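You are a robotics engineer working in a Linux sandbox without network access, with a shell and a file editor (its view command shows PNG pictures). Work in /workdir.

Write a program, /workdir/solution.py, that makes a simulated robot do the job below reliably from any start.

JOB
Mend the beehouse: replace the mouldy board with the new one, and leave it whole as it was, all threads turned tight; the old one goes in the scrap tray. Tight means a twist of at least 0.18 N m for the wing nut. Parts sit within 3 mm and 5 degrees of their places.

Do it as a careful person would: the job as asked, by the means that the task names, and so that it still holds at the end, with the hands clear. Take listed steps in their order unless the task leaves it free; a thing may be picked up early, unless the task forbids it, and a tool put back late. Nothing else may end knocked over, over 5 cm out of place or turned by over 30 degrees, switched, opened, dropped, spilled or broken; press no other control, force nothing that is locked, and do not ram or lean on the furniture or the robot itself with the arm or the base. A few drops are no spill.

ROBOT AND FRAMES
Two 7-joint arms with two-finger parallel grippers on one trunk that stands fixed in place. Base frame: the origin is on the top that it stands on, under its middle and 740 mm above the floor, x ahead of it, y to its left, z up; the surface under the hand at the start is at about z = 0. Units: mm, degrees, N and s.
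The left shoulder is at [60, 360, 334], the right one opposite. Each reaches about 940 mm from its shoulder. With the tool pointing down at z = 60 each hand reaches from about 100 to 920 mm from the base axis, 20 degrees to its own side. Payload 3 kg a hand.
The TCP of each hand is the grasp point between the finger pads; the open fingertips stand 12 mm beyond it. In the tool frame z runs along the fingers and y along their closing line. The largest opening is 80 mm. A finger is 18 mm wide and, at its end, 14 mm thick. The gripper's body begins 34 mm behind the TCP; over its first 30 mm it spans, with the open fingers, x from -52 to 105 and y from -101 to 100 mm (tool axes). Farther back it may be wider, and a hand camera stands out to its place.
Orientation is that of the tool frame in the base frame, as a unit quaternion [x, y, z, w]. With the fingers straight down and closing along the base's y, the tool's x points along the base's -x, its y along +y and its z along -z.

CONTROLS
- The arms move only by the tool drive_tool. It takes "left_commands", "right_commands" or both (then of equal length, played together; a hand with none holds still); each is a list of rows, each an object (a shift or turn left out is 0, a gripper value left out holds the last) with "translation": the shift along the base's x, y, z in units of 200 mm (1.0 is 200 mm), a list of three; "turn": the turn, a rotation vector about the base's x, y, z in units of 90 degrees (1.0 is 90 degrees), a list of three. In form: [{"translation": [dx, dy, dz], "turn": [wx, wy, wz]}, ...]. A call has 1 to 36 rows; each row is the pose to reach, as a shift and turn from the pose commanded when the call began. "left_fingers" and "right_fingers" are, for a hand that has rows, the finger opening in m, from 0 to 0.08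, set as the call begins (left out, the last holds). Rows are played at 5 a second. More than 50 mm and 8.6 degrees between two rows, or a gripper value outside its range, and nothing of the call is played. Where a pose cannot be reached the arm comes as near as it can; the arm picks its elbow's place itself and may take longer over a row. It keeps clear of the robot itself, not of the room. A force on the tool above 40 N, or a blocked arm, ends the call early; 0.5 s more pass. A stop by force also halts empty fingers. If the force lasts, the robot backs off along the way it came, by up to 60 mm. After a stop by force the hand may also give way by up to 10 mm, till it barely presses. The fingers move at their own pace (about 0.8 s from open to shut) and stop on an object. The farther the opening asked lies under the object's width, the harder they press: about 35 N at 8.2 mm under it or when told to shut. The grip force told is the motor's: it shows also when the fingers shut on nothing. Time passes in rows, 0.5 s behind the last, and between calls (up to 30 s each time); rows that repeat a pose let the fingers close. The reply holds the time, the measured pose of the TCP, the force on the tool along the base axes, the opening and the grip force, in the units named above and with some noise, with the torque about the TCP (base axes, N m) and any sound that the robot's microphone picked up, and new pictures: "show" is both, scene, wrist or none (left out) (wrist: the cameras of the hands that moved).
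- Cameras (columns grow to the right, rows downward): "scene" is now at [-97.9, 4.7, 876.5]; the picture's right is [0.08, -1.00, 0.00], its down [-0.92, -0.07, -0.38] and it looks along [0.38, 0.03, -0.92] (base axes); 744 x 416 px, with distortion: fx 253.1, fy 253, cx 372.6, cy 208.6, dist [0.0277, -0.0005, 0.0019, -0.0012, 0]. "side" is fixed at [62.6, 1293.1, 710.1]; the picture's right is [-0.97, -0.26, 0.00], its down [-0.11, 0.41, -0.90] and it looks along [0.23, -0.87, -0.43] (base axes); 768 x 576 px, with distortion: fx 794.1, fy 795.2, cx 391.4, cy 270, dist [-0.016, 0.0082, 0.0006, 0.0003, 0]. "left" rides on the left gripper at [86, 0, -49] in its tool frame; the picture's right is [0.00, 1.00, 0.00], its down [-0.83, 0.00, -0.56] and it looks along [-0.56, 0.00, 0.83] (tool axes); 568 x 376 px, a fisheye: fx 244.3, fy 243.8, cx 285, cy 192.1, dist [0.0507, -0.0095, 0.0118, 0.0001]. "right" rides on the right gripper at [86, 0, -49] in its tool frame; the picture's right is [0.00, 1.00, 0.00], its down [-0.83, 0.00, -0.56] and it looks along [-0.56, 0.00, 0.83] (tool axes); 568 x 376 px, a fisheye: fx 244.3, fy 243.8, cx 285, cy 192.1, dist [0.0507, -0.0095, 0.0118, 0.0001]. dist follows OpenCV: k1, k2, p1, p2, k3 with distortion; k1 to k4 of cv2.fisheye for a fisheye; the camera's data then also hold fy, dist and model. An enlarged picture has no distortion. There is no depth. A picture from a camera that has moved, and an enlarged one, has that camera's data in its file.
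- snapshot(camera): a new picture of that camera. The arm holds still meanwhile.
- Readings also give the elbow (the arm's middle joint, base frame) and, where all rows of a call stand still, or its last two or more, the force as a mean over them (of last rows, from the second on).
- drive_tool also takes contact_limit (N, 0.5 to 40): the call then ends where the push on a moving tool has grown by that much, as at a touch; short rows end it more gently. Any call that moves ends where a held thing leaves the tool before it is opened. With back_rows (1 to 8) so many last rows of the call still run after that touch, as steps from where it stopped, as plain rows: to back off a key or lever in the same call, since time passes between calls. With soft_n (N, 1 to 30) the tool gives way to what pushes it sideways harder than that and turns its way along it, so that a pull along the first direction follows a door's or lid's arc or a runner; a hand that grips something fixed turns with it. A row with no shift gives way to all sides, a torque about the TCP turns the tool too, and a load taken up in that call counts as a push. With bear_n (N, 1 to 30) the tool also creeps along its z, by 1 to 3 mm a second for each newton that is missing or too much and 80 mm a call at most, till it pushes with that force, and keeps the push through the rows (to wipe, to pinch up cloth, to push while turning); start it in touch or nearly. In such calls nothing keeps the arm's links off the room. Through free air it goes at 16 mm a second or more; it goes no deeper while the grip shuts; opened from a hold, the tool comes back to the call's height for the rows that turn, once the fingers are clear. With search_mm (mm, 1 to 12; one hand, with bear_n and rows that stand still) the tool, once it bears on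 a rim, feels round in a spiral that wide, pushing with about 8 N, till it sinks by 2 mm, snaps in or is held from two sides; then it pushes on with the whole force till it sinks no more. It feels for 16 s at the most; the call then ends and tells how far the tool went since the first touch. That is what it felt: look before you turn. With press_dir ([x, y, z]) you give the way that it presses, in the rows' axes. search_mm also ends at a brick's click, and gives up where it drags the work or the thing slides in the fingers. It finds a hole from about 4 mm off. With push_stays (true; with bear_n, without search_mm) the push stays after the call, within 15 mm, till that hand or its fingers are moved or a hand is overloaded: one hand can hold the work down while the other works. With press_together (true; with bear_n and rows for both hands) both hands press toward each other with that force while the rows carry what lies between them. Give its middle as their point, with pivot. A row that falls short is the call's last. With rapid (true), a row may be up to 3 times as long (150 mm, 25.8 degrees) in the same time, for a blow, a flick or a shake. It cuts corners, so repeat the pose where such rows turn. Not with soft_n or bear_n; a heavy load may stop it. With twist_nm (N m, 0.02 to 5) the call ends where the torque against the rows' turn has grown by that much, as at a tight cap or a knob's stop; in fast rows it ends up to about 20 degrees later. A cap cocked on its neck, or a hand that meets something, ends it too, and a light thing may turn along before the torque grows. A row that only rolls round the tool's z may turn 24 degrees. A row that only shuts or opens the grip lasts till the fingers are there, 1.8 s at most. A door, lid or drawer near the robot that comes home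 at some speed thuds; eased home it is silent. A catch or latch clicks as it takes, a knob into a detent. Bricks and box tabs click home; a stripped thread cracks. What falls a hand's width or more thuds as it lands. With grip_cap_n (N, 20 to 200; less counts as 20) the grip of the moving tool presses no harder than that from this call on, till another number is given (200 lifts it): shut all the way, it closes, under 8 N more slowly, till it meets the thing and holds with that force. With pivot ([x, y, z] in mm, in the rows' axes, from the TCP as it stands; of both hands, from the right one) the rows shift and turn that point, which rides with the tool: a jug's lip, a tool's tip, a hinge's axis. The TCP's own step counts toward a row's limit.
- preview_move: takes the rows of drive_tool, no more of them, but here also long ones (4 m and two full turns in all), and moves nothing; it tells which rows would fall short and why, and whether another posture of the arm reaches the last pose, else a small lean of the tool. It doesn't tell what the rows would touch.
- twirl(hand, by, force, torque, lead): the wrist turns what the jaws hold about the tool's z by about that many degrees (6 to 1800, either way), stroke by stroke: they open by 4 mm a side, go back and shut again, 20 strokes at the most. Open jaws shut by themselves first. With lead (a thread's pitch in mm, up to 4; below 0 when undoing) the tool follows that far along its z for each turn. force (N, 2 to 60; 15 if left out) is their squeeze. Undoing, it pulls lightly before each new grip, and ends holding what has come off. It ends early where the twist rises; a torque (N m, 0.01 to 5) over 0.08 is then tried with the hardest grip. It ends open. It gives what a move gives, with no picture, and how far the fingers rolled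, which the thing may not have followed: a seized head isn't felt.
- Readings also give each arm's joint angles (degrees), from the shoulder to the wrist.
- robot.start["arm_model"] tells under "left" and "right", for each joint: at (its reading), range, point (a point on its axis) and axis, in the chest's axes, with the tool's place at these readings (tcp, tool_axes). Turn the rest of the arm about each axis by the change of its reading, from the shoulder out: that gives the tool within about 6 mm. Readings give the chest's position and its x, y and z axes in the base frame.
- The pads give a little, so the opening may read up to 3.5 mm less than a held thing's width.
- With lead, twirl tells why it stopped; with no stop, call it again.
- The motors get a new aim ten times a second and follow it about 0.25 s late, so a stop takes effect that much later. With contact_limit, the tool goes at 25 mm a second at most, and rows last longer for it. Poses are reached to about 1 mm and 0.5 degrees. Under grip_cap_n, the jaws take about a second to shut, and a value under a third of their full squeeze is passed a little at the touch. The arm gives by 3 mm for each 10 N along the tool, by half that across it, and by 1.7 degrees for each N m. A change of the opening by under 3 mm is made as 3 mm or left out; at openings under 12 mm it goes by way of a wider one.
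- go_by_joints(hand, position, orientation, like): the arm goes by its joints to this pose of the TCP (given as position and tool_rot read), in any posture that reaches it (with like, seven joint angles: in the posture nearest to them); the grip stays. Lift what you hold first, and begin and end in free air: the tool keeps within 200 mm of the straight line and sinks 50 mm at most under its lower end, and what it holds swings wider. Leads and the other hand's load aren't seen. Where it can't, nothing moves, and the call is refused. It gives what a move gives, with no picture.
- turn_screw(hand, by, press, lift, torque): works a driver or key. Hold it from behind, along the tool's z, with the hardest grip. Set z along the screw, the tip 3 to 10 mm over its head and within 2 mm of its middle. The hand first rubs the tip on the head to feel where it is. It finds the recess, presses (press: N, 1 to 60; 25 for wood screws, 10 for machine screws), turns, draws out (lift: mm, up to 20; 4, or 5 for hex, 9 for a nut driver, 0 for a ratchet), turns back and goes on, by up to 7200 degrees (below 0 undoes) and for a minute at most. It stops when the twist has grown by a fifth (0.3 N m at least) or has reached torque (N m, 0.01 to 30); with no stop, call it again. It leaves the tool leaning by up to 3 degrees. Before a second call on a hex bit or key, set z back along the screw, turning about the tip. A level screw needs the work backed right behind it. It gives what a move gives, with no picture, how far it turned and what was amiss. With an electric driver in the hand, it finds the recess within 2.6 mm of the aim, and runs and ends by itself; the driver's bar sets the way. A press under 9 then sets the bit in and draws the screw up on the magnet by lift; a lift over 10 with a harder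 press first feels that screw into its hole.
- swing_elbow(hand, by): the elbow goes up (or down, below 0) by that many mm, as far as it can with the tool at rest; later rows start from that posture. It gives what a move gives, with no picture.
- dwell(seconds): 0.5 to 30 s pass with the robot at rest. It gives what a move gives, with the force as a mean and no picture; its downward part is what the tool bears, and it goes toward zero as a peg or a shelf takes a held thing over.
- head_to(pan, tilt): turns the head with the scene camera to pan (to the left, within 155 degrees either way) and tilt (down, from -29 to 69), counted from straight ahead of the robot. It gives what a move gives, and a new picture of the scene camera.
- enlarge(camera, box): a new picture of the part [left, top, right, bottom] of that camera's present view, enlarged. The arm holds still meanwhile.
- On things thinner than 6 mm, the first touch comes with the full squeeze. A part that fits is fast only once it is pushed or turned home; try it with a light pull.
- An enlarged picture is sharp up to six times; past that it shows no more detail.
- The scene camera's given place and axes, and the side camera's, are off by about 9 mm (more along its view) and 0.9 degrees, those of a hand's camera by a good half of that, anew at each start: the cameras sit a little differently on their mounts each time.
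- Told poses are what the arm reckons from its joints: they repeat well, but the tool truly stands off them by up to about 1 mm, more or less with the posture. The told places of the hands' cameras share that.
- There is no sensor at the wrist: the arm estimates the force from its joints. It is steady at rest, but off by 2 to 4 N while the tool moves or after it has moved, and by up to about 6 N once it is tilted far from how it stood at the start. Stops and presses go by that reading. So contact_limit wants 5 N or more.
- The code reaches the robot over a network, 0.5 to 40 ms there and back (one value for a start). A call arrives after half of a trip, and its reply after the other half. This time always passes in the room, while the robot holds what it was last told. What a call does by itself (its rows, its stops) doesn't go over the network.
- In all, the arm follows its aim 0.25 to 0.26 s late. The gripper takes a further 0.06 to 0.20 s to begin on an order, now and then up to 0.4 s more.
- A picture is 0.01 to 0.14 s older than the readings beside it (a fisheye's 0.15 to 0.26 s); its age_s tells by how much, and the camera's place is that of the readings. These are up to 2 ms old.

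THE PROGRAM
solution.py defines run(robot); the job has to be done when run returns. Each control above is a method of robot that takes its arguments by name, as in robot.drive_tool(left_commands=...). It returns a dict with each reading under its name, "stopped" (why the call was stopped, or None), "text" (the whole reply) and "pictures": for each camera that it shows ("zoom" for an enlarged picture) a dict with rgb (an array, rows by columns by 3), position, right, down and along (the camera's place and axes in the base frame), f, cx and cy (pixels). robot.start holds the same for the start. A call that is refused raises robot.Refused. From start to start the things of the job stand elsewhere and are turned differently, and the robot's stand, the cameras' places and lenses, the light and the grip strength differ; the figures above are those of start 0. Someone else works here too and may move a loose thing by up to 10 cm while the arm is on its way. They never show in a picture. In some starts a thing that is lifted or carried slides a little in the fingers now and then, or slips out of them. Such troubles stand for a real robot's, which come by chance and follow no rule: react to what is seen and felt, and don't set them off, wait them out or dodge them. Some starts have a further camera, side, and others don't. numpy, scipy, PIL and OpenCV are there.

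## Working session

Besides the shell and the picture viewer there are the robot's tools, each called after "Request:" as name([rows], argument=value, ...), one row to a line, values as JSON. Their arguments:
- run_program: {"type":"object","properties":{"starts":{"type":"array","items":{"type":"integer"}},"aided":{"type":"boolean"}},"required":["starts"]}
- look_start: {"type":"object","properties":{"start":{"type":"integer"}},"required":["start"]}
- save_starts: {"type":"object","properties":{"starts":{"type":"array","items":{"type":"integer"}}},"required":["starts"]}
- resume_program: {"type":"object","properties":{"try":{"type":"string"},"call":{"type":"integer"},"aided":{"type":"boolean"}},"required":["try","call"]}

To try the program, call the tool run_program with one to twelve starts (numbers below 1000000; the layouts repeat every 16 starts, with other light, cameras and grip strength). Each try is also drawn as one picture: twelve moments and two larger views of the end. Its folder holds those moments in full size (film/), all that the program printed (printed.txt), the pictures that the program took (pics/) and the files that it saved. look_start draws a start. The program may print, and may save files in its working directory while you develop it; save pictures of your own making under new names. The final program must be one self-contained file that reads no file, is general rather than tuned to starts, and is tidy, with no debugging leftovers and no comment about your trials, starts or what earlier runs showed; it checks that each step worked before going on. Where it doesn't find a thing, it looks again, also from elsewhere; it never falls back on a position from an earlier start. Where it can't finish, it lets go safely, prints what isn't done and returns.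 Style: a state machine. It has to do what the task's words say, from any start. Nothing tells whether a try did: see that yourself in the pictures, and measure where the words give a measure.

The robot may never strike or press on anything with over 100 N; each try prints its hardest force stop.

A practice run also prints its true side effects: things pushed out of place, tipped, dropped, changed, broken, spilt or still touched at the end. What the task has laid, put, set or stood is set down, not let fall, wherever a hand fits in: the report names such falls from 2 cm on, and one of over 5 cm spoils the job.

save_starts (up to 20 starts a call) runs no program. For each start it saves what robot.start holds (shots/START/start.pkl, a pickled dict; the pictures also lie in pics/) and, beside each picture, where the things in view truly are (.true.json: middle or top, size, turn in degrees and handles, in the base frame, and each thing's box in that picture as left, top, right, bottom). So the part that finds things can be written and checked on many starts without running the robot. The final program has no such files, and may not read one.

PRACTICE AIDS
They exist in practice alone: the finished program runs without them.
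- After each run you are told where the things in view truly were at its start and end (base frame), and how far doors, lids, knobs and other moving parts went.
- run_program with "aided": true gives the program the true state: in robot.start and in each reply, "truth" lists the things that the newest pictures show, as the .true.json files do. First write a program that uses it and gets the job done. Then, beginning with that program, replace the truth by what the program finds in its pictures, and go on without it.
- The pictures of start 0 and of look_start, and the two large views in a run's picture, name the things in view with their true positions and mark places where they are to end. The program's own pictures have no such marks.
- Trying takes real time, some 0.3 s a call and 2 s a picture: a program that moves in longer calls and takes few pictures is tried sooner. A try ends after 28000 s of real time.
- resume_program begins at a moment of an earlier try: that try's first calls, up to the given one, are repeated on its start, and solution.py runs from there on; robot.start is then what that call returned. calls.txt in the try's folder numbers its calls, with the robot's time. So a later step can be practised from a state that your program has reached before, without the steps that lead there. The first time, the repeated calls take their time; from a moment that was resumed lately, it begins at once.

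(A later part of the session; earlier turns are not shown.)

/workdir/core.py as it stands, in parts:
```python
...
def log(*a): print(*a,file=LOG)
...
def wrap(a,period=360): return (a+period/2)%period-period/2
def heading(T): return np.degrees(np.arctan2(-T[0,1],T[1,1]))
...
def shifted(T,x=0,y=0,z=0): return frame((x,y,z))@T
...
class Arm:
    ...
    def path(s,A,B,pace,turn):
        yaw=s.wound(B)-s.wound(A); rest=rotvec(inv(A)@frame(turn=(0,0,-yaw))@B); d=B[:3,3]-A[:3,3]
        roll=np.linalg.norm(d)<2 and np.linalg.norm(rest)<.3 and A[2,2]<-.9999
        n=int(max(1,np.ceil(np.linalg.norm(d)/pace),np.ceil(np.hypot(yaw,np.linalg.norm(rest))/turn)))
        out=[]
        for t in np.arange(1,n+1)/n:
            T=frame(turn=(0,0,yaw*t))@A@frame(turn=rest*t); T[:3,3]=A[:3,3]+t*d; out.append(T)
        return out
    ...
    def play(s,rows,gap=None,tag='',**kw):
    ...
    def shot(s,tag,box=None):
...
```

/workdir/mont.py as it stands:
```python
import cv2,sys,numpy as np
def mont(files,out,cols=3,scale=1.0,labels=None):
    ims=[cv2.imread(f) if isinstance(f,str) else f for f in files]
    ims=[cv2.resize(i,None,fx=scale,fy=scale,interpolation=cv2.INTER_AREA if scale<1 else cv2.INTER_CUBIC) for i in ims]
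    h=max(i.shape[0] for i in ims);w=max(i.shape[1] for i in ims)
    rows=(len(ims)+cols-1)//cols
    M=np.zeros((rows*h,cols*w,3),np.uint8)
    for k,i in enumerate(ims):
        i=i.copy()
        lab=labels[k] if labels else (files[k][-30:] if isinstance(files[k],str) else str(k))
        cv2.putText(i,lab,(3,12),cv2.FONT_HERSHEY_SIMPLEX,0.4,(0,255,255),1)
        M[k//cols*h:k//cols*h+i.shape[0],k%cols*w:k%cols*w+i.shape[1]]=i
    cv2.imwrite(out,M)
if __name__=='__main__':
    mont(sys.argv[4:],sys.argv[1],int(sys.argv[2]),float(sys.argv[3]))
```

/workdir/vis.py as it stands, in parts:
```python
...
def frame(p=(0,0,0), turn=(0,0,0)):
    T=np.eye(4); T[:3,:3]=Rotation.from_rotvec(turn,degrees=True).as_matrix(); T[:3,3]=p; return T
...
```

```bash
cd /workdir && grep -v SHOT runs/010_start1/log.txt | awk '/^thread new/{f=1} f' | grep -v '^back' | cut -c1-230; echo ----; grep -v SHOT runs/010_start11/log.txt | grep -E '^(do|nut on|hold|thread)' | cut -c1-200
```

```text
thread new 340.0 r [222.3 170.5 83.4] -0.2 e[0.0 0.5 3.4] F[2 1 2] Tz -0.08 g 57.4 j7 76 el[131 -164 586] stopped in row 21 (right hand): the force on the tool changed by as much as was asked; the commanded pose now  
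 344.0 r [222.2 170.1 199.3] -0.2 e[-0.1 -0.4 -0.1] F[2 -0 0] Tz 0.10 g 80.0 j7 74 el[108 -226 628]  
 349.1 r [367.2 -380.7 58.6] -0.1 e[-0.1 -0.7 -0.4] F[0 1 1] Tz -0.04 g 80.0 j7 -27 el[171 -332 640]  
 350.8 r [367.4 -381.2 13.7] -0.1 e[0.1 -1.2 -0.3] F[-0 1 2] Tz -0.03 g 80.0 j7 -59 el[239 -321 604]  
grip 352.9 r [367.1 -380.7 13.7] 0.1 e[-0.2 -0.7 -0.3] F[-0 2 1] Tz 0.03 g 57.4 j7 -59 el[239 -320 604]  
lift 358.3 r [367.6 -380.6 189.9] 0.1 e[0.3 -0.6 -0.1] F[0 -0 -0] Tz -0.27 g 57.4 j7 22 el[-28 -489 621]  
 362.3 r [222.2 99.3 183.6] 0.1 e[-0.1 -0.7 -0.4] F[-1 1 -0] Tz -0.03 g 57.4 j7 70 el[91 -265 645]  
 363.9 r [222.3 169.3 183.7] 0.1 e[0.0 -0.7 -0.3] F[-2 -1 -0] Tz 0.01 g 57.4 j7 71 el[93 -214 624]  
thread green 368.3 r [222.2 169.5 99.4] 0.1 e[-0.1 -0.5 3.4] F[1 1 2] Tz -0.05 g 57.4 j7 69 el[103 -166 593] stopped in row 18 (right hand): the force on the tool changed by as much as was asked; the commanded pose now  
 371.9 r [222.6 169.3 199.7] 0.1 e[0.4 -0.2 0.3] F[2 2 -1] Tz -0.15 g 80.0 j7 71 el[94 -223 628]  
 376.3 r [447.8 -259.9 59.0] 0.2 e[0.5 0.1 0.0] F[1 2 0] Tz -0.10 g 80.0 j7 -8 el[189 -267 619]  
 377.9 r [447.4 -259.5 14.2] 0.2 e[0.1 0.5 0.2] F[1 0 1] Tz 0.00 g 80.0 j7 -18 el[230 -249 590]  
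grip 380.0 r [447.5 -259.9 14.2] 0.2 e[0.2 0.1 0.2] F[1 2 2] Tz 0.09 g 57.4 j7 -18 el[230 -249 590]  
lift 385.4 r [447.5 -260.7 190.1] 0.2 e[0.2 -0.7 0.1] F[-1 1 -0] Tz -0.03 g 57.4 j7 27 el[95 -414 654]  
 389.0 r [222.6 99.7 183.9] 0.2 e[0.3 -0.3 -0.1] F[0 0 -0] Tz -0.14 g 57.4 j7 69 el[90 -265 645]  
 390.6 r [221.8 169.5 184.2] 0.2 e[-0.5 -0.5 0.2] F[-1 2 0] Tz -0.08 g 57.4 j7 70 el[89 -212 624]  
thread orange 394.4 r [222.4 170.2 115.8] 0.2 e[0.1 0.2 3.8] F[1 -0 2] Tz 0.09 g 57.4 j7 68 el[95 -173 600] stopped in row 15 (right hand): the force on the tool changed by as much as was asked; the commanded pose now  
 397.8 r [222.5 169.7 200.1] 0.2 e[0.1 -0.5 0.3] F[1 2 1] Tz -0.06 g 80.0 j7 70 el[90 -221 628]  
 401.8 r [519.8 -140.3 77.0] 0.0 e[-0.2 -0.3 0.0] F[1 1 0] Tz -0.06 g 80.0 j7 10 el[204 -226 595]  
 403.4 r [519.6 -140.1 32.0] 0.0 e[-0.4 -0.1 0.0] F[1 0 0] Tz -0.15 g 80.0 j7 6 el[228 -209 569]  
grip 405.7 r [519.5 -140.1 32.0] -0.1 e[-0.5 -0.1 0.0] F[1 -0 1] Tz -0.07 g 23.5 j7 6 el[229 -209 569]  
 409.7 r [234.7 99.8 202.0] -0.1 e[-0.3 -0.2 0.0] F[-1 0 0] Tz -0.15 g 23.5 j7 69 el[92 -274 647]  
 411.3 r [235.0 169.7 202.2] -0.1 e[0.0 -0.3 0.2] F[-1 -1 -2] Tz -0.03 g 23.5 j7 69 el[92 -220 627]  
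thread roof 414.4 r [234.7 169.9 153.7] -0.0 e[-0.3 -0.1 7.7] F[1 0 1] Tz 0.21 g 23.5 j7 68 el[96 -194 613] stopped in row 12 (right hand): the force on the tool changed by as much as was asked; the commanded pose now  
 417.5 r [235.0 169.8 203.6] -0.0 e[0.3 -0.1 -0.1] F[1 0 1] Tz -0.28 g 80.0 j7 70 el[93 -221 628]  
 424.3 r [390.2 89.4 60.0] 179.7 e[0.2 -0.6 0.0] F[1 0 0] Tz -0.10 g 49.9 j7 -129 el[183 -174 572]  
 425.9 r [390.0 89.8 14.7] 179.7 e[0.0 -0.2 -0.3] F[-1 0 3] Tz -0.08 g 49.9 j7 -129 el[199 -154 546]  
grip 428.2 r [390.0 89.8 14.6] 179.7 e[0.0 -0.2 -0.4] F[-1 0 4] Tz -0.08 g 13.3 j7 -129 el[199 -154 546]  
 431.6 r [189.8 169.9 182.1] 180.0 e[-0.2 -0.1 0.1] F[1 1 0] Tz -0.12 g 13.3 j7 -103 el[97 -220 627]  
nut on 434.3 r [189.5 169.6 168.5] 180.0 e[-0.5 -0.4 4.5] F[-0 1 2] Tz 0.07 g 13.3 j7 -103 el[100 -213 623] stopped in row 10 (right hand): the force on the tool changed by as much as was asked; the commanded pose now  
do0 437.2 r [190.6 169.4 168.0] -0.5 e[0.6 -0.6 1.0] F[-0 -4 5] Tz 0.00 g 13.3 j7 72 el[77 -207 622]  
do1 444.4 r [189.8 169.5 166.5] 0.1 e[-0.2 -0.5 0.0] F[-2 -2 5] Tz -0.07 g 13.3 j7 72 el[77 -206 621]  
do2 451.5 r [189.5 169.6 166.2] 0.0 e[-0.5 -0.4 0.2] F[-2 -1 -0] Tz 0.09 g 13.3 j7 72 el[78 -206 621]  
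do3 456.0 r [191.0 169.6 166.0] 180.0 e[1.0 -0.4 0.5] F[1 1 2] Tz -0.06 g 13.3 j7 -102 el[108 -214 622] stopped in row 2 (right hand): the torque grew by the amount asked; the commanded pose is now the measured one 
hold 457.5 r [191.0 169.6 166.0] 180.0 e[0.0 0.0 0.0] F[2 2 2] Tz -0.06 g 13.3 j7 -102 el[108 -214 622]  
 459.9 r [190.9 169.7 206.5] 180.0 e[-0.1 0.1 0.5] F[2 0 2] Tz -0.02 g 50.2 j7 -103 el[99 -234 633]  
 462.9 r [180.3 0.3 59.8] -179.9 e[0.3 0.3 -0.2] F[2 1 0] Tz -0.07 g 50.2 j7 -103 el[116 -231 629]  
 464.5 r [180.3 -0.2 15.1] -179.9 e[0.3 -0.2 0.1] F[-0 0 -1] Tz -0.05 g 50.2 j7 -102 el[128 -185 601]  
grip 466.8 r [180.2 -0.2 15.1] -179.9 e[0.2 -0.2 0.1] F[-0 0 -1] Tz -0.04 g 35.1 j7 -102 el[128 -185 601]  
 470.2 r [279.8 170.4 182.3] -179.9 e[-0.2 0.4 0.3] F[0 -1 1] Tz -0.07 g 35.1 j7 -111 el[131 -211 616]  
nut on 472.9 r [280.4 170.2 168.7] -179.9 e[0.4 0.2 4.7] F[1 1 -0] Tz -0.02 g 35.1 j7 -111 el[135 -205 612] stopped in row 10 (right hand): the force on the tool changed by as much as was asked; the commanded pose now  
do0 475.9 r [279.7 170.0 168.3] 0.5 e[-0.3 0.0 1.1] F[-1 0 2] Tz 0.03 g 35.1 j7 62 el[102 -191 610]  
do1 481.9 r [280.4 170.1 167.3] -0.5 e[0.4 0.1 0.6] F[2 3 1] Tz 0.02 g 35.1 j7 62 el[101 -190 610]  
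do2 488.0 r [281.1 169.6 166.5] -0.6 e[1.1 -0.4 0.3] F[4 3 2] Tz -0.18 g 35.1 j7 63 el[103 -190 610]  
do3 494.8 r [280.7 169.7 165.4] -0.3 e[0.7 -0.3 -0.3] F[4 0 0] Tz -0.04 g 35.1 j7 62 el[101 -190 610]  
do4 501.0 r [280.4 169.8 164.8] -0.5 e[0.4 -0.2 -0.4] F[3 4 0] Tz 0.00 g 35.1 j7 62 el[100 -189 609]  
do5 508.5 r [280.4 169.8 164.4] -0.1 e[0.4 -0.2 -0.3] F[-0 1 1] Tz -0.15 g 35.1 j7 61 el[99 -188 609]  
do6 514.0 r [279.7 169.6 164.9] 180.0 e[-0.3 -0.4 0.7] F[1 1 1] Tz 0.04 g 35.1 j7 -110 el[136 -204 610] stopped in row 2 (right hand): the torque grew by the amount asked; the commanded pose is now the measured one 
hold 515.5 r [279.7 169.6 164.9] 180.0 e[0.0 0.0 0.0] F[1 1 1] Tz 0.04 g 35.1 j7 -110 el[136 -204 610]  
 517.7 r [279.7 169.5 204.9] 180.0 e[0.0 -0.1 0.0] F[0 0 0] Tz -0.11 g 50.2 j7 -110 el[127 -221 622]  
----
thread new 320.8 r [272.0 219.7 83.9] -0.1 e[-0.3 -0.3 3.9] F[0 -1 0] Tz -0.10 g 57.2 j7 63 el[113 -125 554] stopped in row 21 (right hand): the force on the tool changed by as much as was asked; the 
thread green 347.8 r [272.7 219.9 99.7] 0.1 e[0.4 -0.1 3.7] F[1 -0 -1] Tz 0.00 g 57.2 j7 63 el[109 -131 561] stopped in row 18 (right hand): the force on the tool changed by as much as was asked; the 
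thread orange 373.3 r [272.3 220.1 115.5] 0.1 e[0.0 0.1 3.5] F[-0 -2 1] Tz 0.07 g 57.2 j7 64 el[110 -139 569] stopped in row 15 (right hand): the force on the tool changed by as much as was asked; the
thread roof 391.4 r [284.7 220.3 149.7] 0.1 e[-0.3 0.3 3.7] F[0 -1 2] Tz -0.07 g 23.4 j7 63 el[111 -152 580] stopped in row 12 (right hand): the force on the tool changed by as much as was asked; the 
nut on 410.8 r [240.0 220.1 173.6] 179.8 e[0.0 0.1 9.6] F[0 -0 1] Tz -0.15 g 34.6 j7 -105 el[126 -179 598] stopped in row 8 (right hand): the force on the tool changed by as much as was asked; the com
do0 414.2 r [241.0 219.6 173.0] 0.5 e[1.0 -0.4 0.9] F[0 -1 -0] Tz -0.09 g 34.4 j7 66 el[88 -167 596]  
do1 420.4 r [239.9 219.2 171.5] -0.1 e[-0.1 -0.8 -0.1] F[1 -4 0] Tz -0.18 g 34.6 j7 67 el[91 -168 596]  
do2 427.1 r [240.0 219.2 171.1] -0.0 e[0.0 -0.8 0.0] F[-0 -5 2] Tz -0.12 g 34.6 j7 67 el[92 -168 596]  
do3 434.1 r [239.9 219.7 169.9] 0.3 e[-0.1 -0.3 -0.7] F[-3 -1 0] Tz -0.13 g 34.6 j7 68 el[94 -168 596]  
do4 441.1 r [239.5 219.8 170.6] -0.0 e[-0.5 -0.2 0.5] F[-2 -1 -0] Tz -0.10 g 34.4 j7 68 el[95 -169 596]  
do5 448.2 r [240.0 219.7 169.7] -0.3 e[0.0 -0.3 0.1] F[-2 -2 -0] Tz -0.07 g 34.6 j7 68 el[93 -167 596]  
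do6 454.7 r [239.3 219.6 168.8] -0.3 e[-0.7 -0.4 -0.3] F[-2 -2 -1] Tz -0.13 g 34.6 j7 68 el[92 -167 595]  
do7 460.8 r [239.3 219.8 169.0] -0.2 e[-0.7 -0.2 0.4] F[-4 -2 0] Tz -0.18 g 34.4 j7 68 el[94 -168 596]  
do8 467.5 r [239.8 219.7 168.1] -0.1 e[-0.2 -0.3 0.0] F[-0 0 -1] Tz -0.15 g 34.6 j7 68 el[94 -167 595]  
do9 474.0 r [239.7 219.8 168.1] -0.5 e[-0.3 -0.2 0.5] F[-3 0 -0] Tz -0.14 g 34.4 j7 68 el[93 -167 595]  
do10 481.0 r [240.2 219.9 167.5] 134.4 e[0.2 -0.1 0.4] F[1 -1 -1] Tz -0.09 g 34.6 j7 -59 el[131 -178 596] stopped in row 11 (right hand): the torque grew by the amount asked; the commanded pose is now
hold 482.5 r [240.2 219.9 167.5] 134.4 e[0.0 0.0 0.0] F[1 -1 -1] Tz -0.12 g 34.6 j7 -59 el[131 -178 596]  
nut on 498.4 r [329.0 219.5 168.1] -179.9 e[-1.0 -0.5 4.1] F[-0 -0 0] Tz -0.04 g 34.7 j7 -114 el[155 -167 579] stopped in row 10 (right hand): the force on the tool changed by as much as was asked; th
do0 501.3 r [331.8 219.2 167.7] -0.2 e[1.8 -0.8 1.1] F[0 -3 1] Tz -0.03 g 34.7 j7 54 el[99 -140 572]  
do1 507.4 r [330.0 219.6 166.1] -0.0 e[0.0 -0.4 0.0] F[-2 -5 1] Tz -0.11 g 34.7 j7 54 el[100 -139 571]  
do2 514.1 r [330.3 219.7 165.8] -0.0 e[0.3 -0.3 0.2] F[-3 -6 1] Tz -0.06 g 34.7 j7 54 el[99 -139 571]  
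do3 520.8 r [330.5 219.5 165.3] 0.2 e[0.5 -0.5 0.2] F[-1 -3 -0] Tz -0.06 g 34.7 j7 54 el[100 -139 571]  
do4 527.6 r [330.9 219.7 164.8] -0.3 e[0.9 -0.3 0.2] F[-2 -4 0] Tz -0.15 g 34.7 j7 54 el[100 -138 571]  
do5 533.7 r [330.7 219.7 164.5] 0.2 e[0.7 -0.3 0.4] F[1 -2 -1] Tz -0.12 g 34.7 j7 54 el[101 -139 571]  
do6 540.7 r [330.7 220.1 163.6] -0.1 e[0.7 0.1 0.0] F[1 -1 -0] Tz 0.01 g 34.7 j7 54 el[102 -139 571]  
do7 546.9 r [331.2 220.1 163.6] -0.2 e[1.2 0.1 0.5] F[-1 -4 1] Tz -0.13 g 34.9 j7 54 el[100 -138 570]  
do8 553.0 r [330.9 220.0 162.5] -0.1 e[0.9 0.0 -0.1] F[1 -0 -1] Tz -0.12 g 34.9 j7 54 el[102 -139 570]  
do9 560.5 r [331.2 220.0 162.2] -0.5 e[1.2 0.0 0.1] F[-0 -4 -1] Tz -0.10 g 34.9 j7 54 el[103 -138 570]  
do10 573.0 r [331.3 220.0 162.4] -0.3 e[1.3 0.0 0.8] F[-2 -1 0] Tz -0.21 g 34.9 j7 54 el[104 -139 571]  
do11 582.7 r [330.9 219.9 161.3] -0.1 e[0.9 -0.1 0.2] F[-1 -2 2] Tz -0.04 g 34.9 j7 54 el[105 -139 570]  
do12 588.9 r [331.0 220.0 161.5] 140.6 e[1.0 0.0 0.9] F[2 -1 -1] Tz -0.09 g 34.9 j7 -76 el[153 -161 576] stopped in row 11 (right hand): the torque grew by the amount asked; the commanded pose is now 
hold 590.4 r [331.0 220.0 161.5] 140.6 e[0.0 0.0 0.0] F[2 -1 -1] Tz -0.06 g 34.9 j7 -76 el[153 -161 576]  
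```

```bash
cd /workdir && grep -v SHOT runs/010_start13/log.txt | awk '/^set tray/{f=1} f' | cut -c1-250 | head -16; echo; grep -v SHOT runs/010_start5/log.txt | grep -E '^(do|nut on|hold|thread)' | cut -c1-200; for s in 1 5; do grep -n -o "leaflet[^)]*)" runs/010_start$s/log.txt | head -1; done
```

```text
set tray 283.5 r [326.4 -149.0 18.5] -9.1 e[-0.1 0.0 1.5] F[-3 -1 7] Tz -0.16 g 57.4 j7 95 el[240 -312 602]  
 286.1 r [326.2 -148.8 77.9] -9.1 e[-0.3 0.2 0.9] F[-0 -1 -1] Tz 0.00 g 70.5 j7 61 el[155 -324 644]  
 294.2 r [327.5 324.1 230.1] -115.3 e[-0.2 0.6 0.1] F[-0 -1 -1] Tz -0.11 g 80.0 j7 -157 el[254 -145 485]  
 296.1 r [327.6 392.8 230.6] -78.4 e[-0.3 -4.5 171.6] F[-0 -0 0] Tz -0.03 g 80.0 j7 -204 el[162 -52 371]  right hand out of reach, approached as far as the arm can: row 5 (row 5: the arm is stretched; short by 5.0 mm and 2.0 degrees)
 297.6 r [327.5 392.9 185.9] -78.3 e[-0.4 -4.4 171.9] F[-0 -1 -0] Tz 0.10 g 80.0 j7 -200 el[200 -69 384]  
grip 299.9 r [327.6 392.9 185.9] -78.3 e[-0.3 -4.4 171.9] F[-0 -1 0] Tz 0.10 g 0.0 j7 -200 el[200 -69 384]  
lift 302.3 r [326.8 390.6 249.4] -78.2 e[-1.1 -6.7 59.4] F[-0 0 -1] Tz -0.13 g 0.0 j7 -204 el[169 -57 386]  right hand out of reach, approached as far as the arm can: row 9 (row 9: joint 7 at its end (1 is at the shoulder); short by 9.0 mm and 0.0 de
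 310.1 r [224.3 53.1 249.0] 5.7 e[-0.9 -6.5 59.0] F[0 0 -1] Tz -0.01 g 0.0 j7 52 el[13 -319 655]  
 311.6 r [221.0 43.3 243.3] -1.9 e[-1.3 -6.7 59.3] F[-1 -0 -1] Tz 0.00 g 0.0 j7 58 el[4 -322 654]  
 313.2 r [221.1 113.4 243.4] -2.3 e[-1.2 -6.6 59.4] F[-1 -1 -2] Tz 0.05 g 0.0 j7 71 el[73 -287 652]  
thread new 317.9 r [220.8 113.4 139.1] -2.3 e[-1.5 -6.6 59.1] F[-1 1 1] Tz 0.05 g 0.0 j7 87 el[161 -248 624]  
 322.0 r [220.8 113.2 254.8] -2.3 e[-1.5 -6.8 58.8] F[-1 -1 -1] Tz 0.10 g 80.0 j7 70 el[65 -290 653]  
 326.4 r [536.2 -226.5 118.1] -2.1 e[-1.1 -6.5 59.1] F[-1 -0 -1] Tz -0.04 g 80.0 j7 22 el[211 -340 623]  
 327.9 r [535.8 -226.8 73.0] -2.1 e[-1.5 -6.8 59.0] F[-0 0 0] Tz 0.02 g 80.0 j7 25 el[244 -338 603]  
grip 330.2 r [535.8 -226.8 73.0] -2.1 e[-1.5 -6.8 59.0] F[-0 0 0] Tz 0.02 g 0.0 j7 25 el[244 -338 603]  
lift 335.6 r [536.0 -226.8 249.3] -2.1 e[-1.3 -6.8 59.3] F[-0 -1 -0] Tz -0.01 g 0.0 j7 16 el[123 -338 654]  

thread new 327.5 r [271.9 169.9 84.4] -0.1 e[-0.4 -0.1 4.4] F[0 -0 1] Tz -0.01 g 57.3 j7 89 el[223 -196 565] stopped in row 21 (right hand): the force on the tool changed by as much as was asked; the 
thread green 354.4 r [273.0 170.2 99.6] 0.1 e[0.7 0.2 3.6] F[0 -0 2] Tz 0.11 g 57.3 j7 88 el[221 -204 571] stopped in row 18 (right hand): the force on the tool changed by as much as was asked; the co
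thread orange 380.4 r [272.2 169.9 116.0] -0.0 e[-0.1 -0.1 4.0] F[1 0 0] Tz 0.15 g 57.3 j7 91 el[231 -218 573] stopped in row 15 (right hand): the force on the tool changed by as much as was asked; th
thread roof 400.2 r [285.2 170.0 149.3] -0.0 e[0.2 0.0 3.3] F[1 -0 0] Tz -0.10 g 23.4 j7 88 el[230 -234 583] stopped in row 12 (right hand): the force on the tool changed by as much as was asked; the 
nut on 419.6 r [239.4 169.6 169.7] -179.9 e[-0.6 -0.4 5.7] F[-1 -1 -1] Tz 0.13 g 34.8 j7 -74 el[300 -272 537] stopped in row 10 (right hand): the force on the tool changed by as much as was asked; the
do0 422.6 r [241.5 169.7 168.1] -0.5 e[1.5 -0.3 -0.1] F[2 -3 -4] Tz -0.23 g 34.8 j7 88 el[191 -233 605]  
do1 429.6 r [239.5 169.6 168.3] 0.1 e[-0.5 -0.4 0.6] F[-1 -5 1] Tz 0.03 g 34.8 j7 87 el[188 -232 606]  
do2 436.4 r [239.4 170.5 167.5] -0.3 e[-0.6 0.5 0.3] F[-3 -3 1] Tz -0.22 g 34.8 j7 88 el[188 -231 606]  
do3 442.4 r [240.6 170.2 167.5] 174.6 e[0.6 0.2 0.8] F[1 -1 0] Tz -0.03 g 34.8 j7 -70 el[287 -266 549] stopped in row 6 (right hand): the torque grew by the amount asked; the commanded pose is now the
hold 443.9 r [240.6 170.2 167.5] 174.6 e[0.0 0.0 0.0] F[0 0 0] Tz -0.10 g 34.8 j7 -70 el[288 -266 549]  
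nut on 462.1 r [329.6 170.0 168.3] -179.7 e[-0.4 0.0 4.3] F[1 -1 1] Tz 0.02 g 35.1 j7 -82 el[327 -287 507] stopped in row 10 (right hand): the force on the tool changed by as much as was asked; the co
do0 465.1 r [330.1 170.1 167.8] -0.1 e[0.1 0.1 1.0] F[0 -2 3] Tz 0.15 g 35.1 j7 83 el[239 -242 581]  
do1 471.3 r [329.2 170.1 166.9] -0.5 e[-0.8 0.1 0.6] F[-2 -1 -0] Tz -0.18 g 35.1 j7 83 el[238 -241 581]  
do2 479.2 r [329.5 170.0 165.9] -0.5 e[-0.5 0.0 0.1] F[-0 -2 1] Tz -0.05 g 35.1 j7 83 el[236 -240 582]  
do3 485.3 r [329.7 170.4 165.1] -0.5 e[-0.3 0.4 -0.2] F[-3 -4 1] Tz -0.10 g 35.1 j7 84 el[239 -241 580]  
do4 490.3 r [330.4 170.3 165.8] 162.5 e[0.4 0.3 1.0] F[1 0 -1] Tz -0.04 g 35.1 j7 -65 el[320 -282 516] stopped in row 7 (right hand): the torque grew by the amount asked; the commanded pose is now the
hold 491.9 r [330.5 170.3 165.8] 162.5 e[0.1 0.0 0.0] F[0 1 -1] Tz -0.08 g 35.1 j7 -65 el[320 -282 516]  
```

View /workdir/runs/010_start1/film.png

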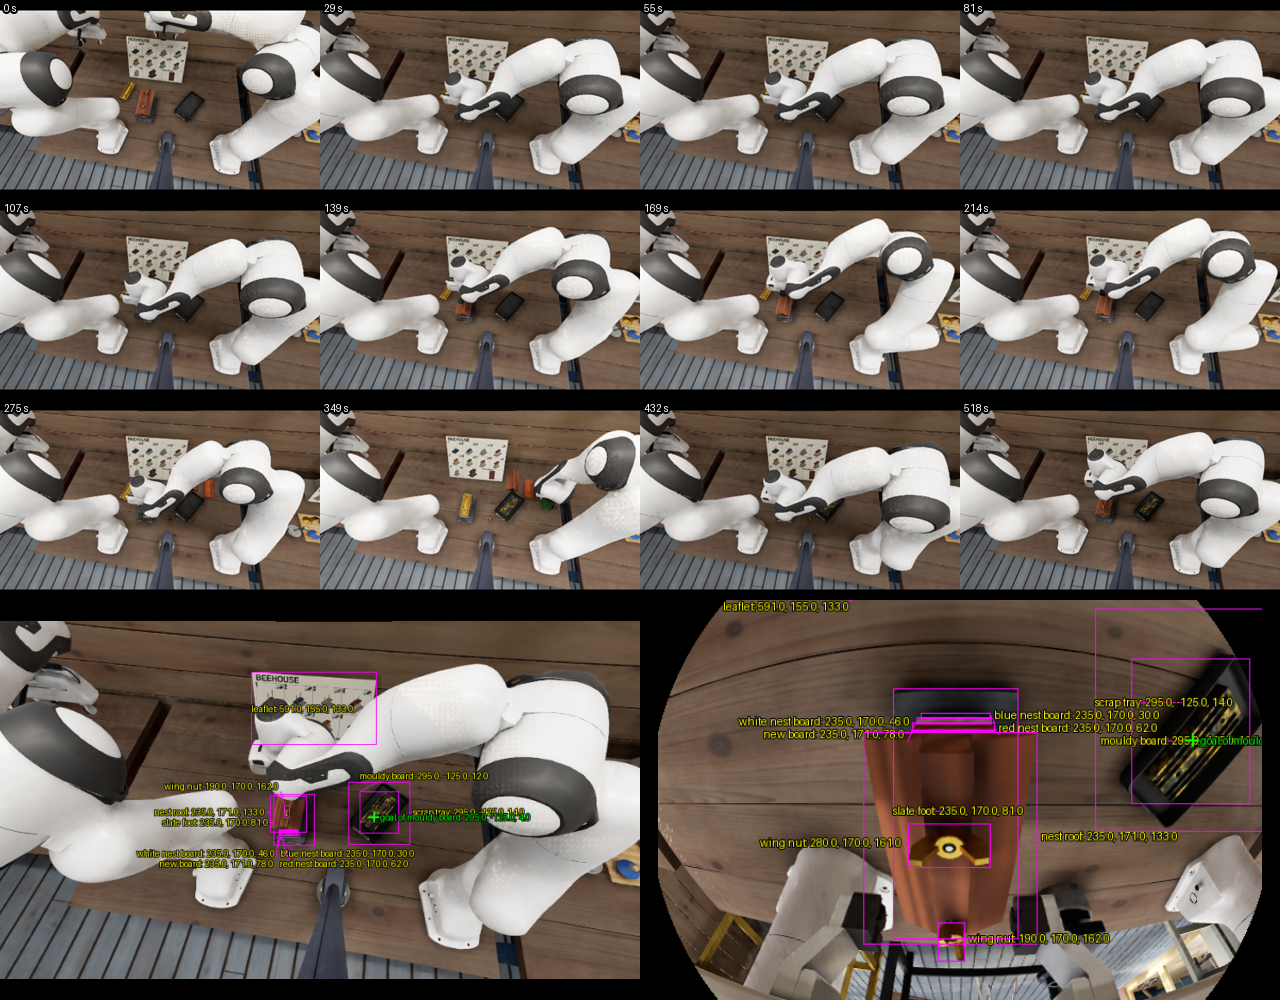

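```bash
cd /workdir && cp solution.py exp1.py && tail -5 runs/010_start11/calls.txt; grep SHOT runs/010_start1/log.txt | grep -E 'nut' | grep -o -E "SHOT [a-z ]+|\('wing nut'[^)]*\)" | tr '\n' ' ' | sed 's/SHOT/\nSHOT/g' | grep -E 'SHOT (nut|pre nut|grip nut|over nut)' | cut -c1-200
cat > solution.py <<'E'
import sys; sys.path.insert(0,'/workdir')
from core import *
def run(robot):
    A=Arm(robot,'right')
    A.shot('s')
    for k in range(22):
        T=A.aim@frame(turn=(0,0,4))
        A.play([T]*3,tag=f'k{k}')
        log('    dh',round(heading(A.pose)-heading(A.aim),2),A.o['right_grip_force'])
        if k%3==2: A.shot('s')
    A.play([A.aim]*4,gap=50); A.shot('s')
    print('\n'*40)
E
```

```text
243 585.7 s drive_tool
244 588.9 s drive_tool
245 590.4 s drive_tool
246 592.8 s drive_tool
247 592.8 s snapshot
SHOT nut  ('wing nut', [190.0, 170.0, 158.0], -90.0, 0) ('wing nut', [280.0, 170.0, 158.0], -90.0, 0) 
SHOT nutheld  ('wing nut', [190.0, 170.0, 193.0], 22.0, 0) ('wing nut', [280.0, 170.0, 158.0], -90.0, 0) 
SHOT nutdown  ('wing nut', [391.0, 90.0, 10.0], 22.0, 0) ('wing nut', [280.0, 170.0, 158.0], -90.0, 0) 
SHOT nut  ('wing nut', [391.0, 90.0, 10.0], 22.0, 0) ('wing nut', [280.0, 170.0, 158.0], -90.0, 0) 
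SHOT nutheld  ('wing nut', [391.0, 90.0, 10.0], 22.0, 0) ('wing nut', [280.0, 170.0, 195.0], 95.0, 0) 
SHOT nutdown  ('wing nut', [391.0, 90.0, 10.0], 22.0, 0) ('wing nut', [180.0, 0.0, 10.0], 95.0, 0) 
SHOT pre nut  ('wing nut', [391.0, 90.0, 10.0], 22.0, 0) ('wing nut', [180.0, 0.0, 10.0], 95.0, 0) 
SHOT grip nut  ('wing nut', [391.0, 90.0, 10.0], 22.0, 0) ('wing nut', [180.0, 0.0, 10.0], 95.0, 0) 
SHOT over nut  ('wing nut', [190.0, 170.0, 177.0], 23.0, 0) ('wing nut', [180.0, 0.0, 10.0], 95.0, 0) 
SHOT nut done  ('wing nut', [190.0, 170.0, 162.0], -157.0, 0) ('wing nut', [180.0, 0.0, 10.0], 95.0, 0) 
SHOT pre nut  ('wing nut', [190.0, 170.0, 162.0], -157.0, 0) ('wing nut', [180.0, 0.0, 10.0], 95.0, 0) 
SHOT grip nut  ('wing nut', [190.0, 170.0, 162.0], -157.0, 0) ('wing nut', [180.0, 0.0, 10.0], 95.0, 0) 
SHOT over nut  ('wing nut', [190.0, 170.0, 162.0], -157.0, 0) ('wing nut', [279.0, 171.0, 177.0], 95.0, 0) 
SHOT nut done  ('wing nut', [190.0, 170.0, 162.0], -157.0, 0) ('wing nut', [280.0, 170.0, 161.0], 93.0, 0) 
```

```bash
cd /workdir && grep -v SHOT runs/010_start1/log.txt | grep -E '^undo|^set nut' | sed -n 8,15p | cut -c1-140;  for s in 5 11 13; do echo; grep -v SHOT runs/010_start$s/log.txt | grep -E '^undo' | awk '{printf "%s ", $(NF-5)}'; grep SHOT runs/010_start$s/log.txt | grep -E 'nutheld' | grep -o -E "\('wing nut'[^)]*\)" | tr '\n' ' '; done; python3 - <<'E'
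import pickle,cv2
from mont import mont
ims=[];lab=[]
for s in (1,11):
    D=pickle.load(open(f'runs/010_start{s}/data.pkl','rb'))
    for d in D:
        if d['tag'] in('nutheld','over nut','pre nut'):
            ims.append(d['pic']['rgb'][150:,170:400,::-1].copy()); lab.append(f"{s} {d['tag']}")
mont(ims,'v/a.png',6,1.3,lab)
E
```

```text
undo7 65.3 r [188.8 169.5 167.2] -179.7 e[-1.2 -0.5 0.2] F[-6 -2 1] Tz -0.03 g 35.1 j7 -83 el[199 -237 602]  
undo8 71.8 r [189.0 169.2 167.5] -179.5 e[-1.0 -0.8 0.0] F[-2 0 2] Tz 0.01 g 35.1 j7 -83 el[197 -237 604]  
undo9 78.5 r [188.5 169.6 168.3] -179.4 e[-1.5 -0.4 -2.2] F[-5 -0 -4] Tz -0.07 g 35.1 j7 -84 el[196 -237 604]  
undo10 85.0 r [189.3 169.6 168.6] -179.8 e[-0.7 -0.4 -2.4] F[-0 3 -4] Tz 0.03 g 35.1 j7 -84 el[195 -237 605]  
undo11 91.3 r [188.7 169.3 169.0] -179.5 e[-1.3 -0.7 -2.5] F[-4 2 -3] Tz -0.09 g 35.1 j7 -84 el[194 -237 605]  
undo12 97.8 r [189.6 169.7 171.4] -179.7 e[-0.4 -0.3 -0.6] F[-4 -2 1] Tz 0.01 g 34.8 j7 -84 el[193 -237 606]  
undo13 104.1 r [189.8 169.6 171.7] -179.7 e[-0.2 -0.4 -0.8] F[-2 -1 -1] Tz -0.01 g 34.8 j7 -85 el[191 -237 607]  
undo14 110.1 r [190.4 169.9 172.2] -179.8 e[0.4 -0.1 -0.8] F[-1 -0 -0] Tz 0.06 g 13.0 j7 -85 el[190 -237 607] stopped in row 13 (right hand)

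35.1 35.1 35.1 35.1 35.1 35.1 35.1 35.1 35.1 34.8 34.8 34.8 34.8 34.8 35.1 35.1 35.1 35.1 35.1 35.1 35.1 35.1 34.8 34.8 34.8 34.8 35.1 ('wing nut', [241.0, 170.0, 195.0], -82.0, 1) ('wing nut', [329.0, 170.0, 158.0], -90.0, 0) ('wing nut', [401.0, 0.0, 10.0], -82.0, 0) ('wing nut', [330.0, 170.0, 195.0], 93.0, 0) 
34.9 34.9 34.9 34.9 34.9 34.9 34.9 34.9 34.9 34.7 34.7 34.7 34.7 34.6 34.9 34.9 34.9 34.9 34.9 34.9 34.9 34.9 34.7 34.7 34.7 34.7 ('wing nut', [242.0, 219.0, 194.0], -76.0, 0) ('wing nut', [330.0, 220.0, 158.0], -89.0, 0) ('wing nut', [411.0, 49.0, 10.0], -76.0, 0) ('wing nut', [331.0, 219.0, 195.0], -83.0, 0) 
35.0 35.0 35.0 35.0 35.0 35.0 35.0 35.0 35.0 35.0 34.8 34.8 34.8 35.0 35.0 35.0 35.0 35.0 35.0 35.0 35.0 34.8 34.8 34.8 34.8 ('wing nut', [190.0, 120.0, 195.0], 96.0, 0) ('wing nut', [280.0, 120.0, 158.0], -90.0, 0) ('wing nut', [391.0, 90.0, 10.0], 96.0, 0) ('wing nut', [280.0, 120.0, 195.0], -84.0, 0) 
```

View /workdir/v/a.png

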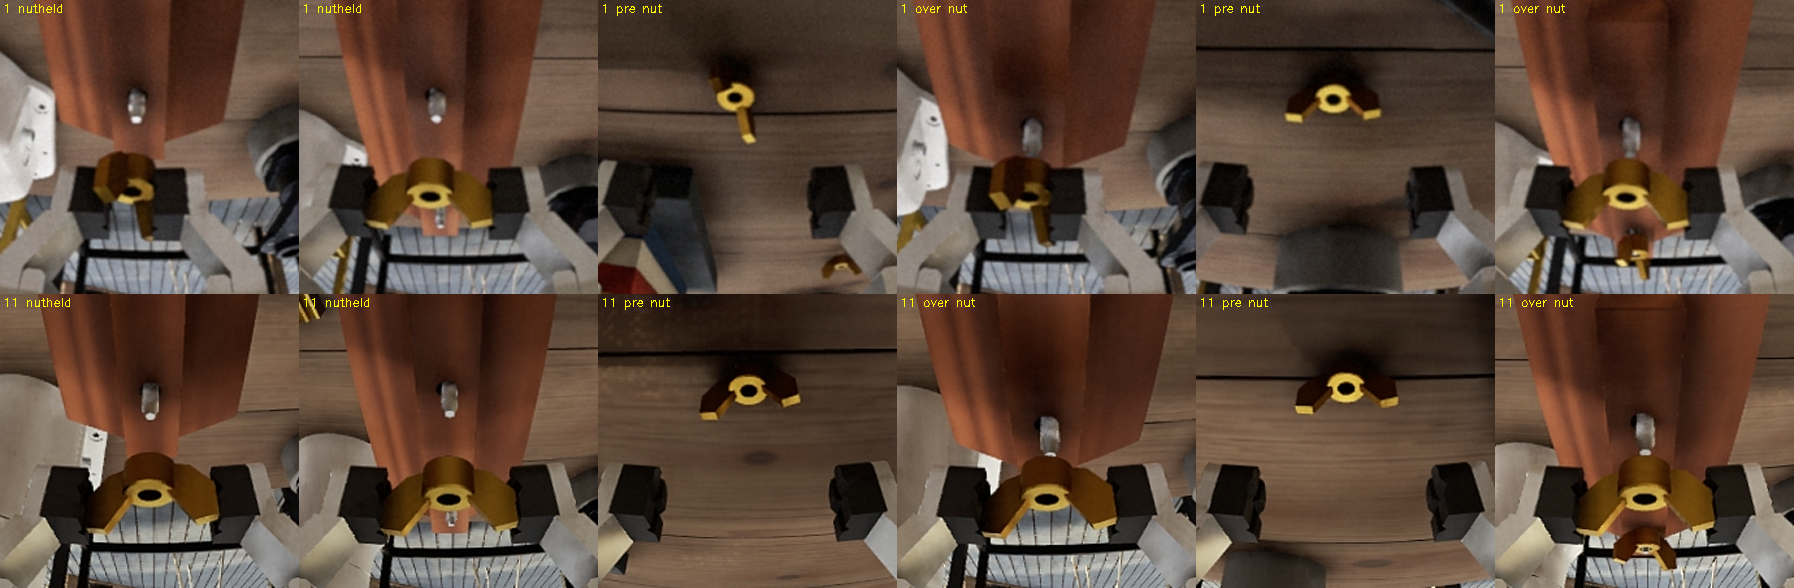

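Request:
resume_program(try="010_start11", call=245, aided=true)

```text
start 11: the program ran to its end; ended at 618 s after 32 calls; force stops 0; side effects: none; picture: runs/011_start11/film.png
truly, at the start (base frame, mm): blue nest board middle [285.0, 220.0, 30.0], turned -90.0 degrees; white nest board middle [285.0, 220.0, 46.0], turned -90.0 degrees; red nest board middle [285.0, 220.0, 62.0], turned -90.0 degrees; new board middle [357.0, 373.0, 8.0], turned -75.0 degrees; green nest board middle [285.0, 220.0, 94.0], turned -90.0 degrees; orange nest board middle [285.0, 220.0, 110.0], turned -90.0 degrees; nest roof middle [285.0, 220.0, 133.0], turned -90.0 degrees; wing nut middle [240.0, 220.0, 158.0], turned -90.0 degrees; wing nut middle [330.0, 220.0, 158.0], turned -90.0 degrees; mouldy board middle [285.0, 220.0, 78.0], turned -90.0 degrees; scrap tray top [309.0, -180.0, 4.0], turned -67.0 degrees; leaflet middle [596.0, 206.0, 133.0], turned -94.0 degrees
truly, at the end (base frame, mm): blue nest board middle [286.0, 220.0, 30.0], turned -90.0 degrees; white nest board middle [286.0, 221.0, 46.0], turned -90.0 degrees; red nest board middle [286.0, 221.0, 62.0], turned -90.0 degrees; new board middle [286.0, 221.0, 78.0], turned -90.0 degrees; green nest board middle [287.0, 221.0, 94.0], turned -90.0 degrees; orange nest board middle [286.0, 221.0, 110.0], turned -90.0 degrees; nest roof middle [286.0, 221.0, 133.0], turned -90.0 degrees; wing nut middle [241.0, 220.0, 159.0], turned -121.0 degrees; wing nut middle [331.0, 220.0, 157.0], turned 148.0 degrees; mouldy board middle [309.0, -181.0, 12.0], turned -67.0 degrees; scrap tray top [309.0, -181.0, 4.0], turned -67.0 degrees; slate foot middle [286.0, 220.0, 81.0],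 turned -90.0 degrees; leaflet middle [596.0, 206.0, 133.0], turned -94.0 degrees; scrap tray middle [309.0, -181.0, 14.0], turned -67.0 degrees
```

```bash
cd /workdir && python3 - <<'E'
import re
for l in open('runs/011_start11/log.txt'):
    if 'SHOT' in l: print('  ',re.findall(r"\('(?:wing nut|slate foot|nest roof)'[^)]*\)",l))
    else: print(l.strip()[:100], end=' ' if l.startswith('k') else '\n')
E
```

```text
   ["('nest roof', [286.0, 221.0, 133.0], -90.0, 0)", "('wing nut', [241.0, 220.0, 159.0], -121.0, 0)", "('wing nut', [331.0, 220.0, 158.0], -125.0, 0)", "('slate foot', [286.0, 220.0, 81.0], -90.0, 0)"]
k0 591.6 r [331.0 220.0 161.6] 137.2 e[0.0 0.0 0.0] F[0 -2 0] Tz -0.04 g 34.9 j7 -72 el[152 -161 576 dh 0.59 43.8
k1 592.8 r [331.0 220.0 161.6] 133.0 e[0.0 0.0 0.0] F[-1 0 -1] Tz -0.04 g 34.9 j7 -69 el[151 -160 57 dh 0.38 44.1
k2 593.9 r [331.0 220.0 161.5] 129.2 e[0.0 0.0 -0.1] F[-0 -0 -1] Tz -0.03 g 34.9 j7 -65 el[150 -160  dh 0.58 44.1
   ["('nest roof', [286.0, 221.0, 133.0], -90.0, 0)", "('wing nut', [241.0, 220.0, 159.0], -121.0, 0)", "('wing nut', [331.0, 220.0, 158.0], -137.0, 0)", "('slate foot', [286.0, 220.0, 81.0], -90.0, 0)"]
k3 595.1 r [331.0 220.0 161.5] 125.1 e[0.0 0.0 -0.1] F[-1 -2 1] Tz 0.08 g 34.9 j7 -61 el[149 -159 57 dh 0.48 44.0
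k4 596.2 r [331.0 220.0 161.5] 121.1 e[0.0 0.0 -0.1] F[1 0 -1] Tz -0.05 g 34.9 j7 -57 el[148 -159 57 dh 0.49 44.1
k5 597.4 r [331.0 220.0 161.5] 117.1 e[0.0 0.0 -0.1] F[0 -1 -1] Tz 0.16 g 34.9 j7 -54 el[147 -158 57 dh 0.48 44.1
   ["('nest roof', [286.0, 221.0, 133.0], -90.0, 0)", "('wing nut', [241.0, 220.0, 159.0], -121.0, 0)", "('wing nut', [331.0, 220.0, 158.0], -149.0, 0)", "('slate foot', [286.0, 220.0, 81.0], -90.0, 0)"]
k6 598.5 r [330.9 219.9 161.5] 113.3 e[-0.1 -0.1 -0.1] F[1 -2 -1] Tz -0.09 g 34.9 j7 -50 el[146 -158 dh 0.66 43.8
k7 599.7 r [330.9 219.9 161.5] 109.4 e[-0.1 -0.1 -0.1] F[1 -0 -1] Tz -0.01 g 34.9 j7 -46 el[145 -157 dh 0.79 43.5
k8 600.8 r [330.9 219.9 161.5] 105.3 e[-0.1 -0.1 -0.1] F[-0 -1 -0] Tz 0.08 g 34.9 j7 -42 el[143 -157 dh 0.68 44.0
   ["('nest roof', [286.0, 221.0, 133.0], -90.0, 0)", "('wing nut', [241.0, 220.0, 159.0], -121.0, 0)", "('wing nut', [331.0, 220.0, 158.0], -161.0, 0)", "('slate foot', [286.0, 220.0, 81.0], -90.0, 0)"]
k9 602.0 r [330.9 219.9 161.5] 101.3 e[-0.1 -0.1 -0.1] F[1 -0 -0] Tz 0.07 g 34.9 j7 -39 el[142 -156  dh 0.69 44.0
k10 603.1 r [330.9 219.9 161.5] 97.3 e[-0.1 -0.1 -0.1] F[-0 -1 -0] Tz 0.10 g 34.9 j7 -35 el[141 -156 dh 0.7 44.0
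k11 604.4 r [330.8 219.9 161.4] 93.4 e[-0.2 -0.1 -0.2] F[1 0 -1] Tz 0.09 g 34.9 j7 -31 el[140 -155 5 dh 0.81 44.3
   ["('nest roof', [286.0, 221.0, 133.0], -90.0, 0)", "('wing nut', [241.0, 220.0, 159.0], -121.0, 0)", "('wing nut', [331.0, 220.0, 158.0], -173.0, 0)", "('slate foot', [286.0, 220.0, 81.0], -90.0, 0)"]
k12 605.6 r [330.8 219.9 161.4] 89.0 e[-0.2 -0.1 -0.2] F[1 2 -1] Tz 0.02 g 34.9 j7 -27 el[139 -155 5 dh 0.44 43.7
k13 606.7 r [330.8 219.9 161.4] 85.1 e[-0.2 -0.1 -0.2] F[-0 1 -1] Tz 0.16 g 34.9 j7 -24 el[134 -152  dh 0.46 43.8
k14 607.9 r [330.8 219.9 161.4] 81.2 e[-0.2 -0.1 -0.2] F[0 -1 -0] Tz 0.09 g 34.9 j7 -21 el[133 -152  dh 0.65 44.0
   ["('nest roof', [286.0, 221.0, 133.0], -90.0, 0)", "('wing nut', [241.0, 220.0, 159.0], -121.0, 0)", "('wing nut', [331.0, 220.0, 157.0], 175.0, 0)", "('slate foot', [286.0, 220.0, 81.0], -90.0, 0)"]
k15 609.0 r [330.8 219.9 161.4] 77.4 e[-0.2 -0.1 -0.2] F[1 1 -0] Tz -0.05 g 34.9 j7 -17 el[132 -151  dh 0.82 43.9
k16 610.2 r [330.8 219.9 161.4] 73.2 e[-0.2 -0.1 -0.2] F[2 -0 -0] Tz -0.04 g 34.9 j7 -13 el[131 -151 dh 0.57 44.0
k17 611.3 r [330.7 219.9 161.3] 69.2 e[-0.3 -0.1 -0.3] F[1 1 -0] Tz -0.02 g 34.9 j7 -9 el[130 -150 5 dh 0.63 43.6
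   ["('nest roof', [286.0, 221.0, 133.0], -90.0, 0)", "('wing nut', [241.0, 220.0, 159.0], -121.0, 0)", "('wing nut', [331.0, 220.0, 157.0], 164.0, 0)", "('slate foot', [286.0, 220.0, 81.0], -90.0, 0)"]
k18 612.5 r [330.7 219.9 161.3] 65.3 e[-0.3 -0.1 -0.3] F[0 -1 -1] Tz -0.07 g 34.9 j7 -6 el[129 -150  dh 0.75 44.1
k19 613.6 r [330.7 219.9 161.3] 61.3 e[-0.3 -0.1 -0.3] F[0 -0 -1] Tz 0.25 g 34.9 j7 -2 el[128 -149 5 dh 0.75 44.0
k20 614.8 r [330.7 219.9 161.3] 57.2 e[-0.3 -0.1 -0.3] F[1 2 -0] Tz 0.26 g 34.9 j7 2 el[127 -149 574 dh 0.64 44.3
   ["('nest roof', [286.0, 221.0, 133.0], -90.0, 0)", "('wing nut', [241.0, 220.0, 159.0], -121.0, 0)", "('wing nut', [331.0, 220.0, 157.0], 152.0, 0)", "('slate foot', [286.0, 220.0, 81.0], -90.0, 0)"]
k21 616.0 r [330.7 219.9 161.3] 53.5 e[-0.3 -0.1 -0.3] F[0 -0 -0] Tz -0.08 g 34.9 j7 6 el[126 -148 5 dh 0.9 43.9
617.5 r [330.7 219.9 161.2] 53.0 e[-0.3 -0.1 -0.4] F[-0 0 -0] Tz -0.15 g 50.0 j7 6 el[126 -148 574]
   ["('nest roof', [286.0, 221.0, 133.0], -90.0, 0)", "('wing nut', [241.0, 220.0, 159.0], -121.0, 0)", "('wing nut', [331.0, 220.0, 157.0], 148.0, 0)", "('slate foot', [286.0, 220.0, 81.0], -90.0, 0)"]
```

```bash
cd /workdir && cat > solution.py <<'E'
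import sys; sys.path.insert(0,'/workdir')
from core import *
def run(robot):
    A=Arm(robot,'right')
    x,y,z=A.pose[:3,3]
    for n in range(3):
        h=heading(A.aim)
        for k in range(12 if n==0 else 18):
            T=shifted(A.aim@frame(turn=(0,0,10)),z=-.028)
            A.play([T]*2,tag=f'k{k}')
            log('    dh',round(wrap(heading(A.pose)-heading(A.aim)),2),A.torque[2],A.o['text'].count('crack'))
            if k%3==2: A.shot('s')
        T=A.aim@frame(turn=(0,0,-180)); A.play([A.aim]*3+[A.aim@frame(turn=(0,0,-22.5*k)) for k in range(1,9)],gap=48); A.play([A.aim]*4,gap=0)
    A.play([A.aim]*4,gap=50); A.shot('s')
    print('\n'*40)
E
```

```text
(no output)
```

Request:
resume_program(try="010_start11", call=245, aided=true)

```text
start 11: the program ran to its end; ended at 654 s after 72 calls; force stops 0; side effects: nest foot was pushed out of place; picture: runs/012_start11/film.png
truly, at the start (base frame, mm): blue nest board middle [285.0, 220.0, 30.0], turned -90.0 degrees; white nest board middle [285.0, 220.0, 46.0], turned -90.0 degrees; red nest board middle [285.0, 220.0, 62.0], turned -90.0 degrees; new board middle [357.0, 373.0, 8.0], turned -75.0 degrees; green nest board middle [285.0, 220.0, 94.0], turned -90.0 degrees; orange nest board middle [285.0, 220.0, 110.0], turned -90.0 degrees; nest roof middle [285.0, 220.0, 133.0], turned -90.0 degrees; wing nut middle [240.0, 220.0, 158.0], turned -90.0 degrees; wing nut middle [330.0, 220.0, 158.0], turned -90.0 degrees; mouldy board middle [285.0, 220.0, 78.0], turned -90.0 degrees; scrap tray top [309.0, -180.0, 4.0], turned -67.0 degrees; leaflet middle [596.0, 206.0, 133.0], turned -94.0 degrees
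truly, at the end (base frame, mm): blue nest board middle [353.0, 180.0, 30.0], turned 29.0 degrees; white nest board middle [353.0, 180.0, 46.0], turned 29.0 degrees; red nest board middle [353.0, 180.0, 62.0], turned 29.0 degrees; new board middle [352.0, 180.0, 78.0], turned 29.0 degrees; green nest board middle [352.0, 180.0, 94.0], turned 29.0 degrees; orange nest board middle [352.0, 180.0, 110.0], turned 29.0 degrees; nest roof middle [353.0, 180.0, 132.0], turned 29.0 degrees; wing nut middle [375.0, 141.0, 159.0], turned -2.0 degrees; wing nut middle [332.0, 220.0, 157.0], turned -128.0 degrees; mouldy board middle [309.0, -181.0, 12.0], turned -67.0 degrees; scrap tray top [309.0, -181.0, 4.0], turned -67.0 degrees; slate foot middle [354.0, 180.0, 81.0], turned 29.0 degrees; leaflet middle [596.0, 206.0, 133.0], turned -94.0 degrees; scrap tray middle [309.0, -181.0, 14.0], turned -67.0 degrees
```

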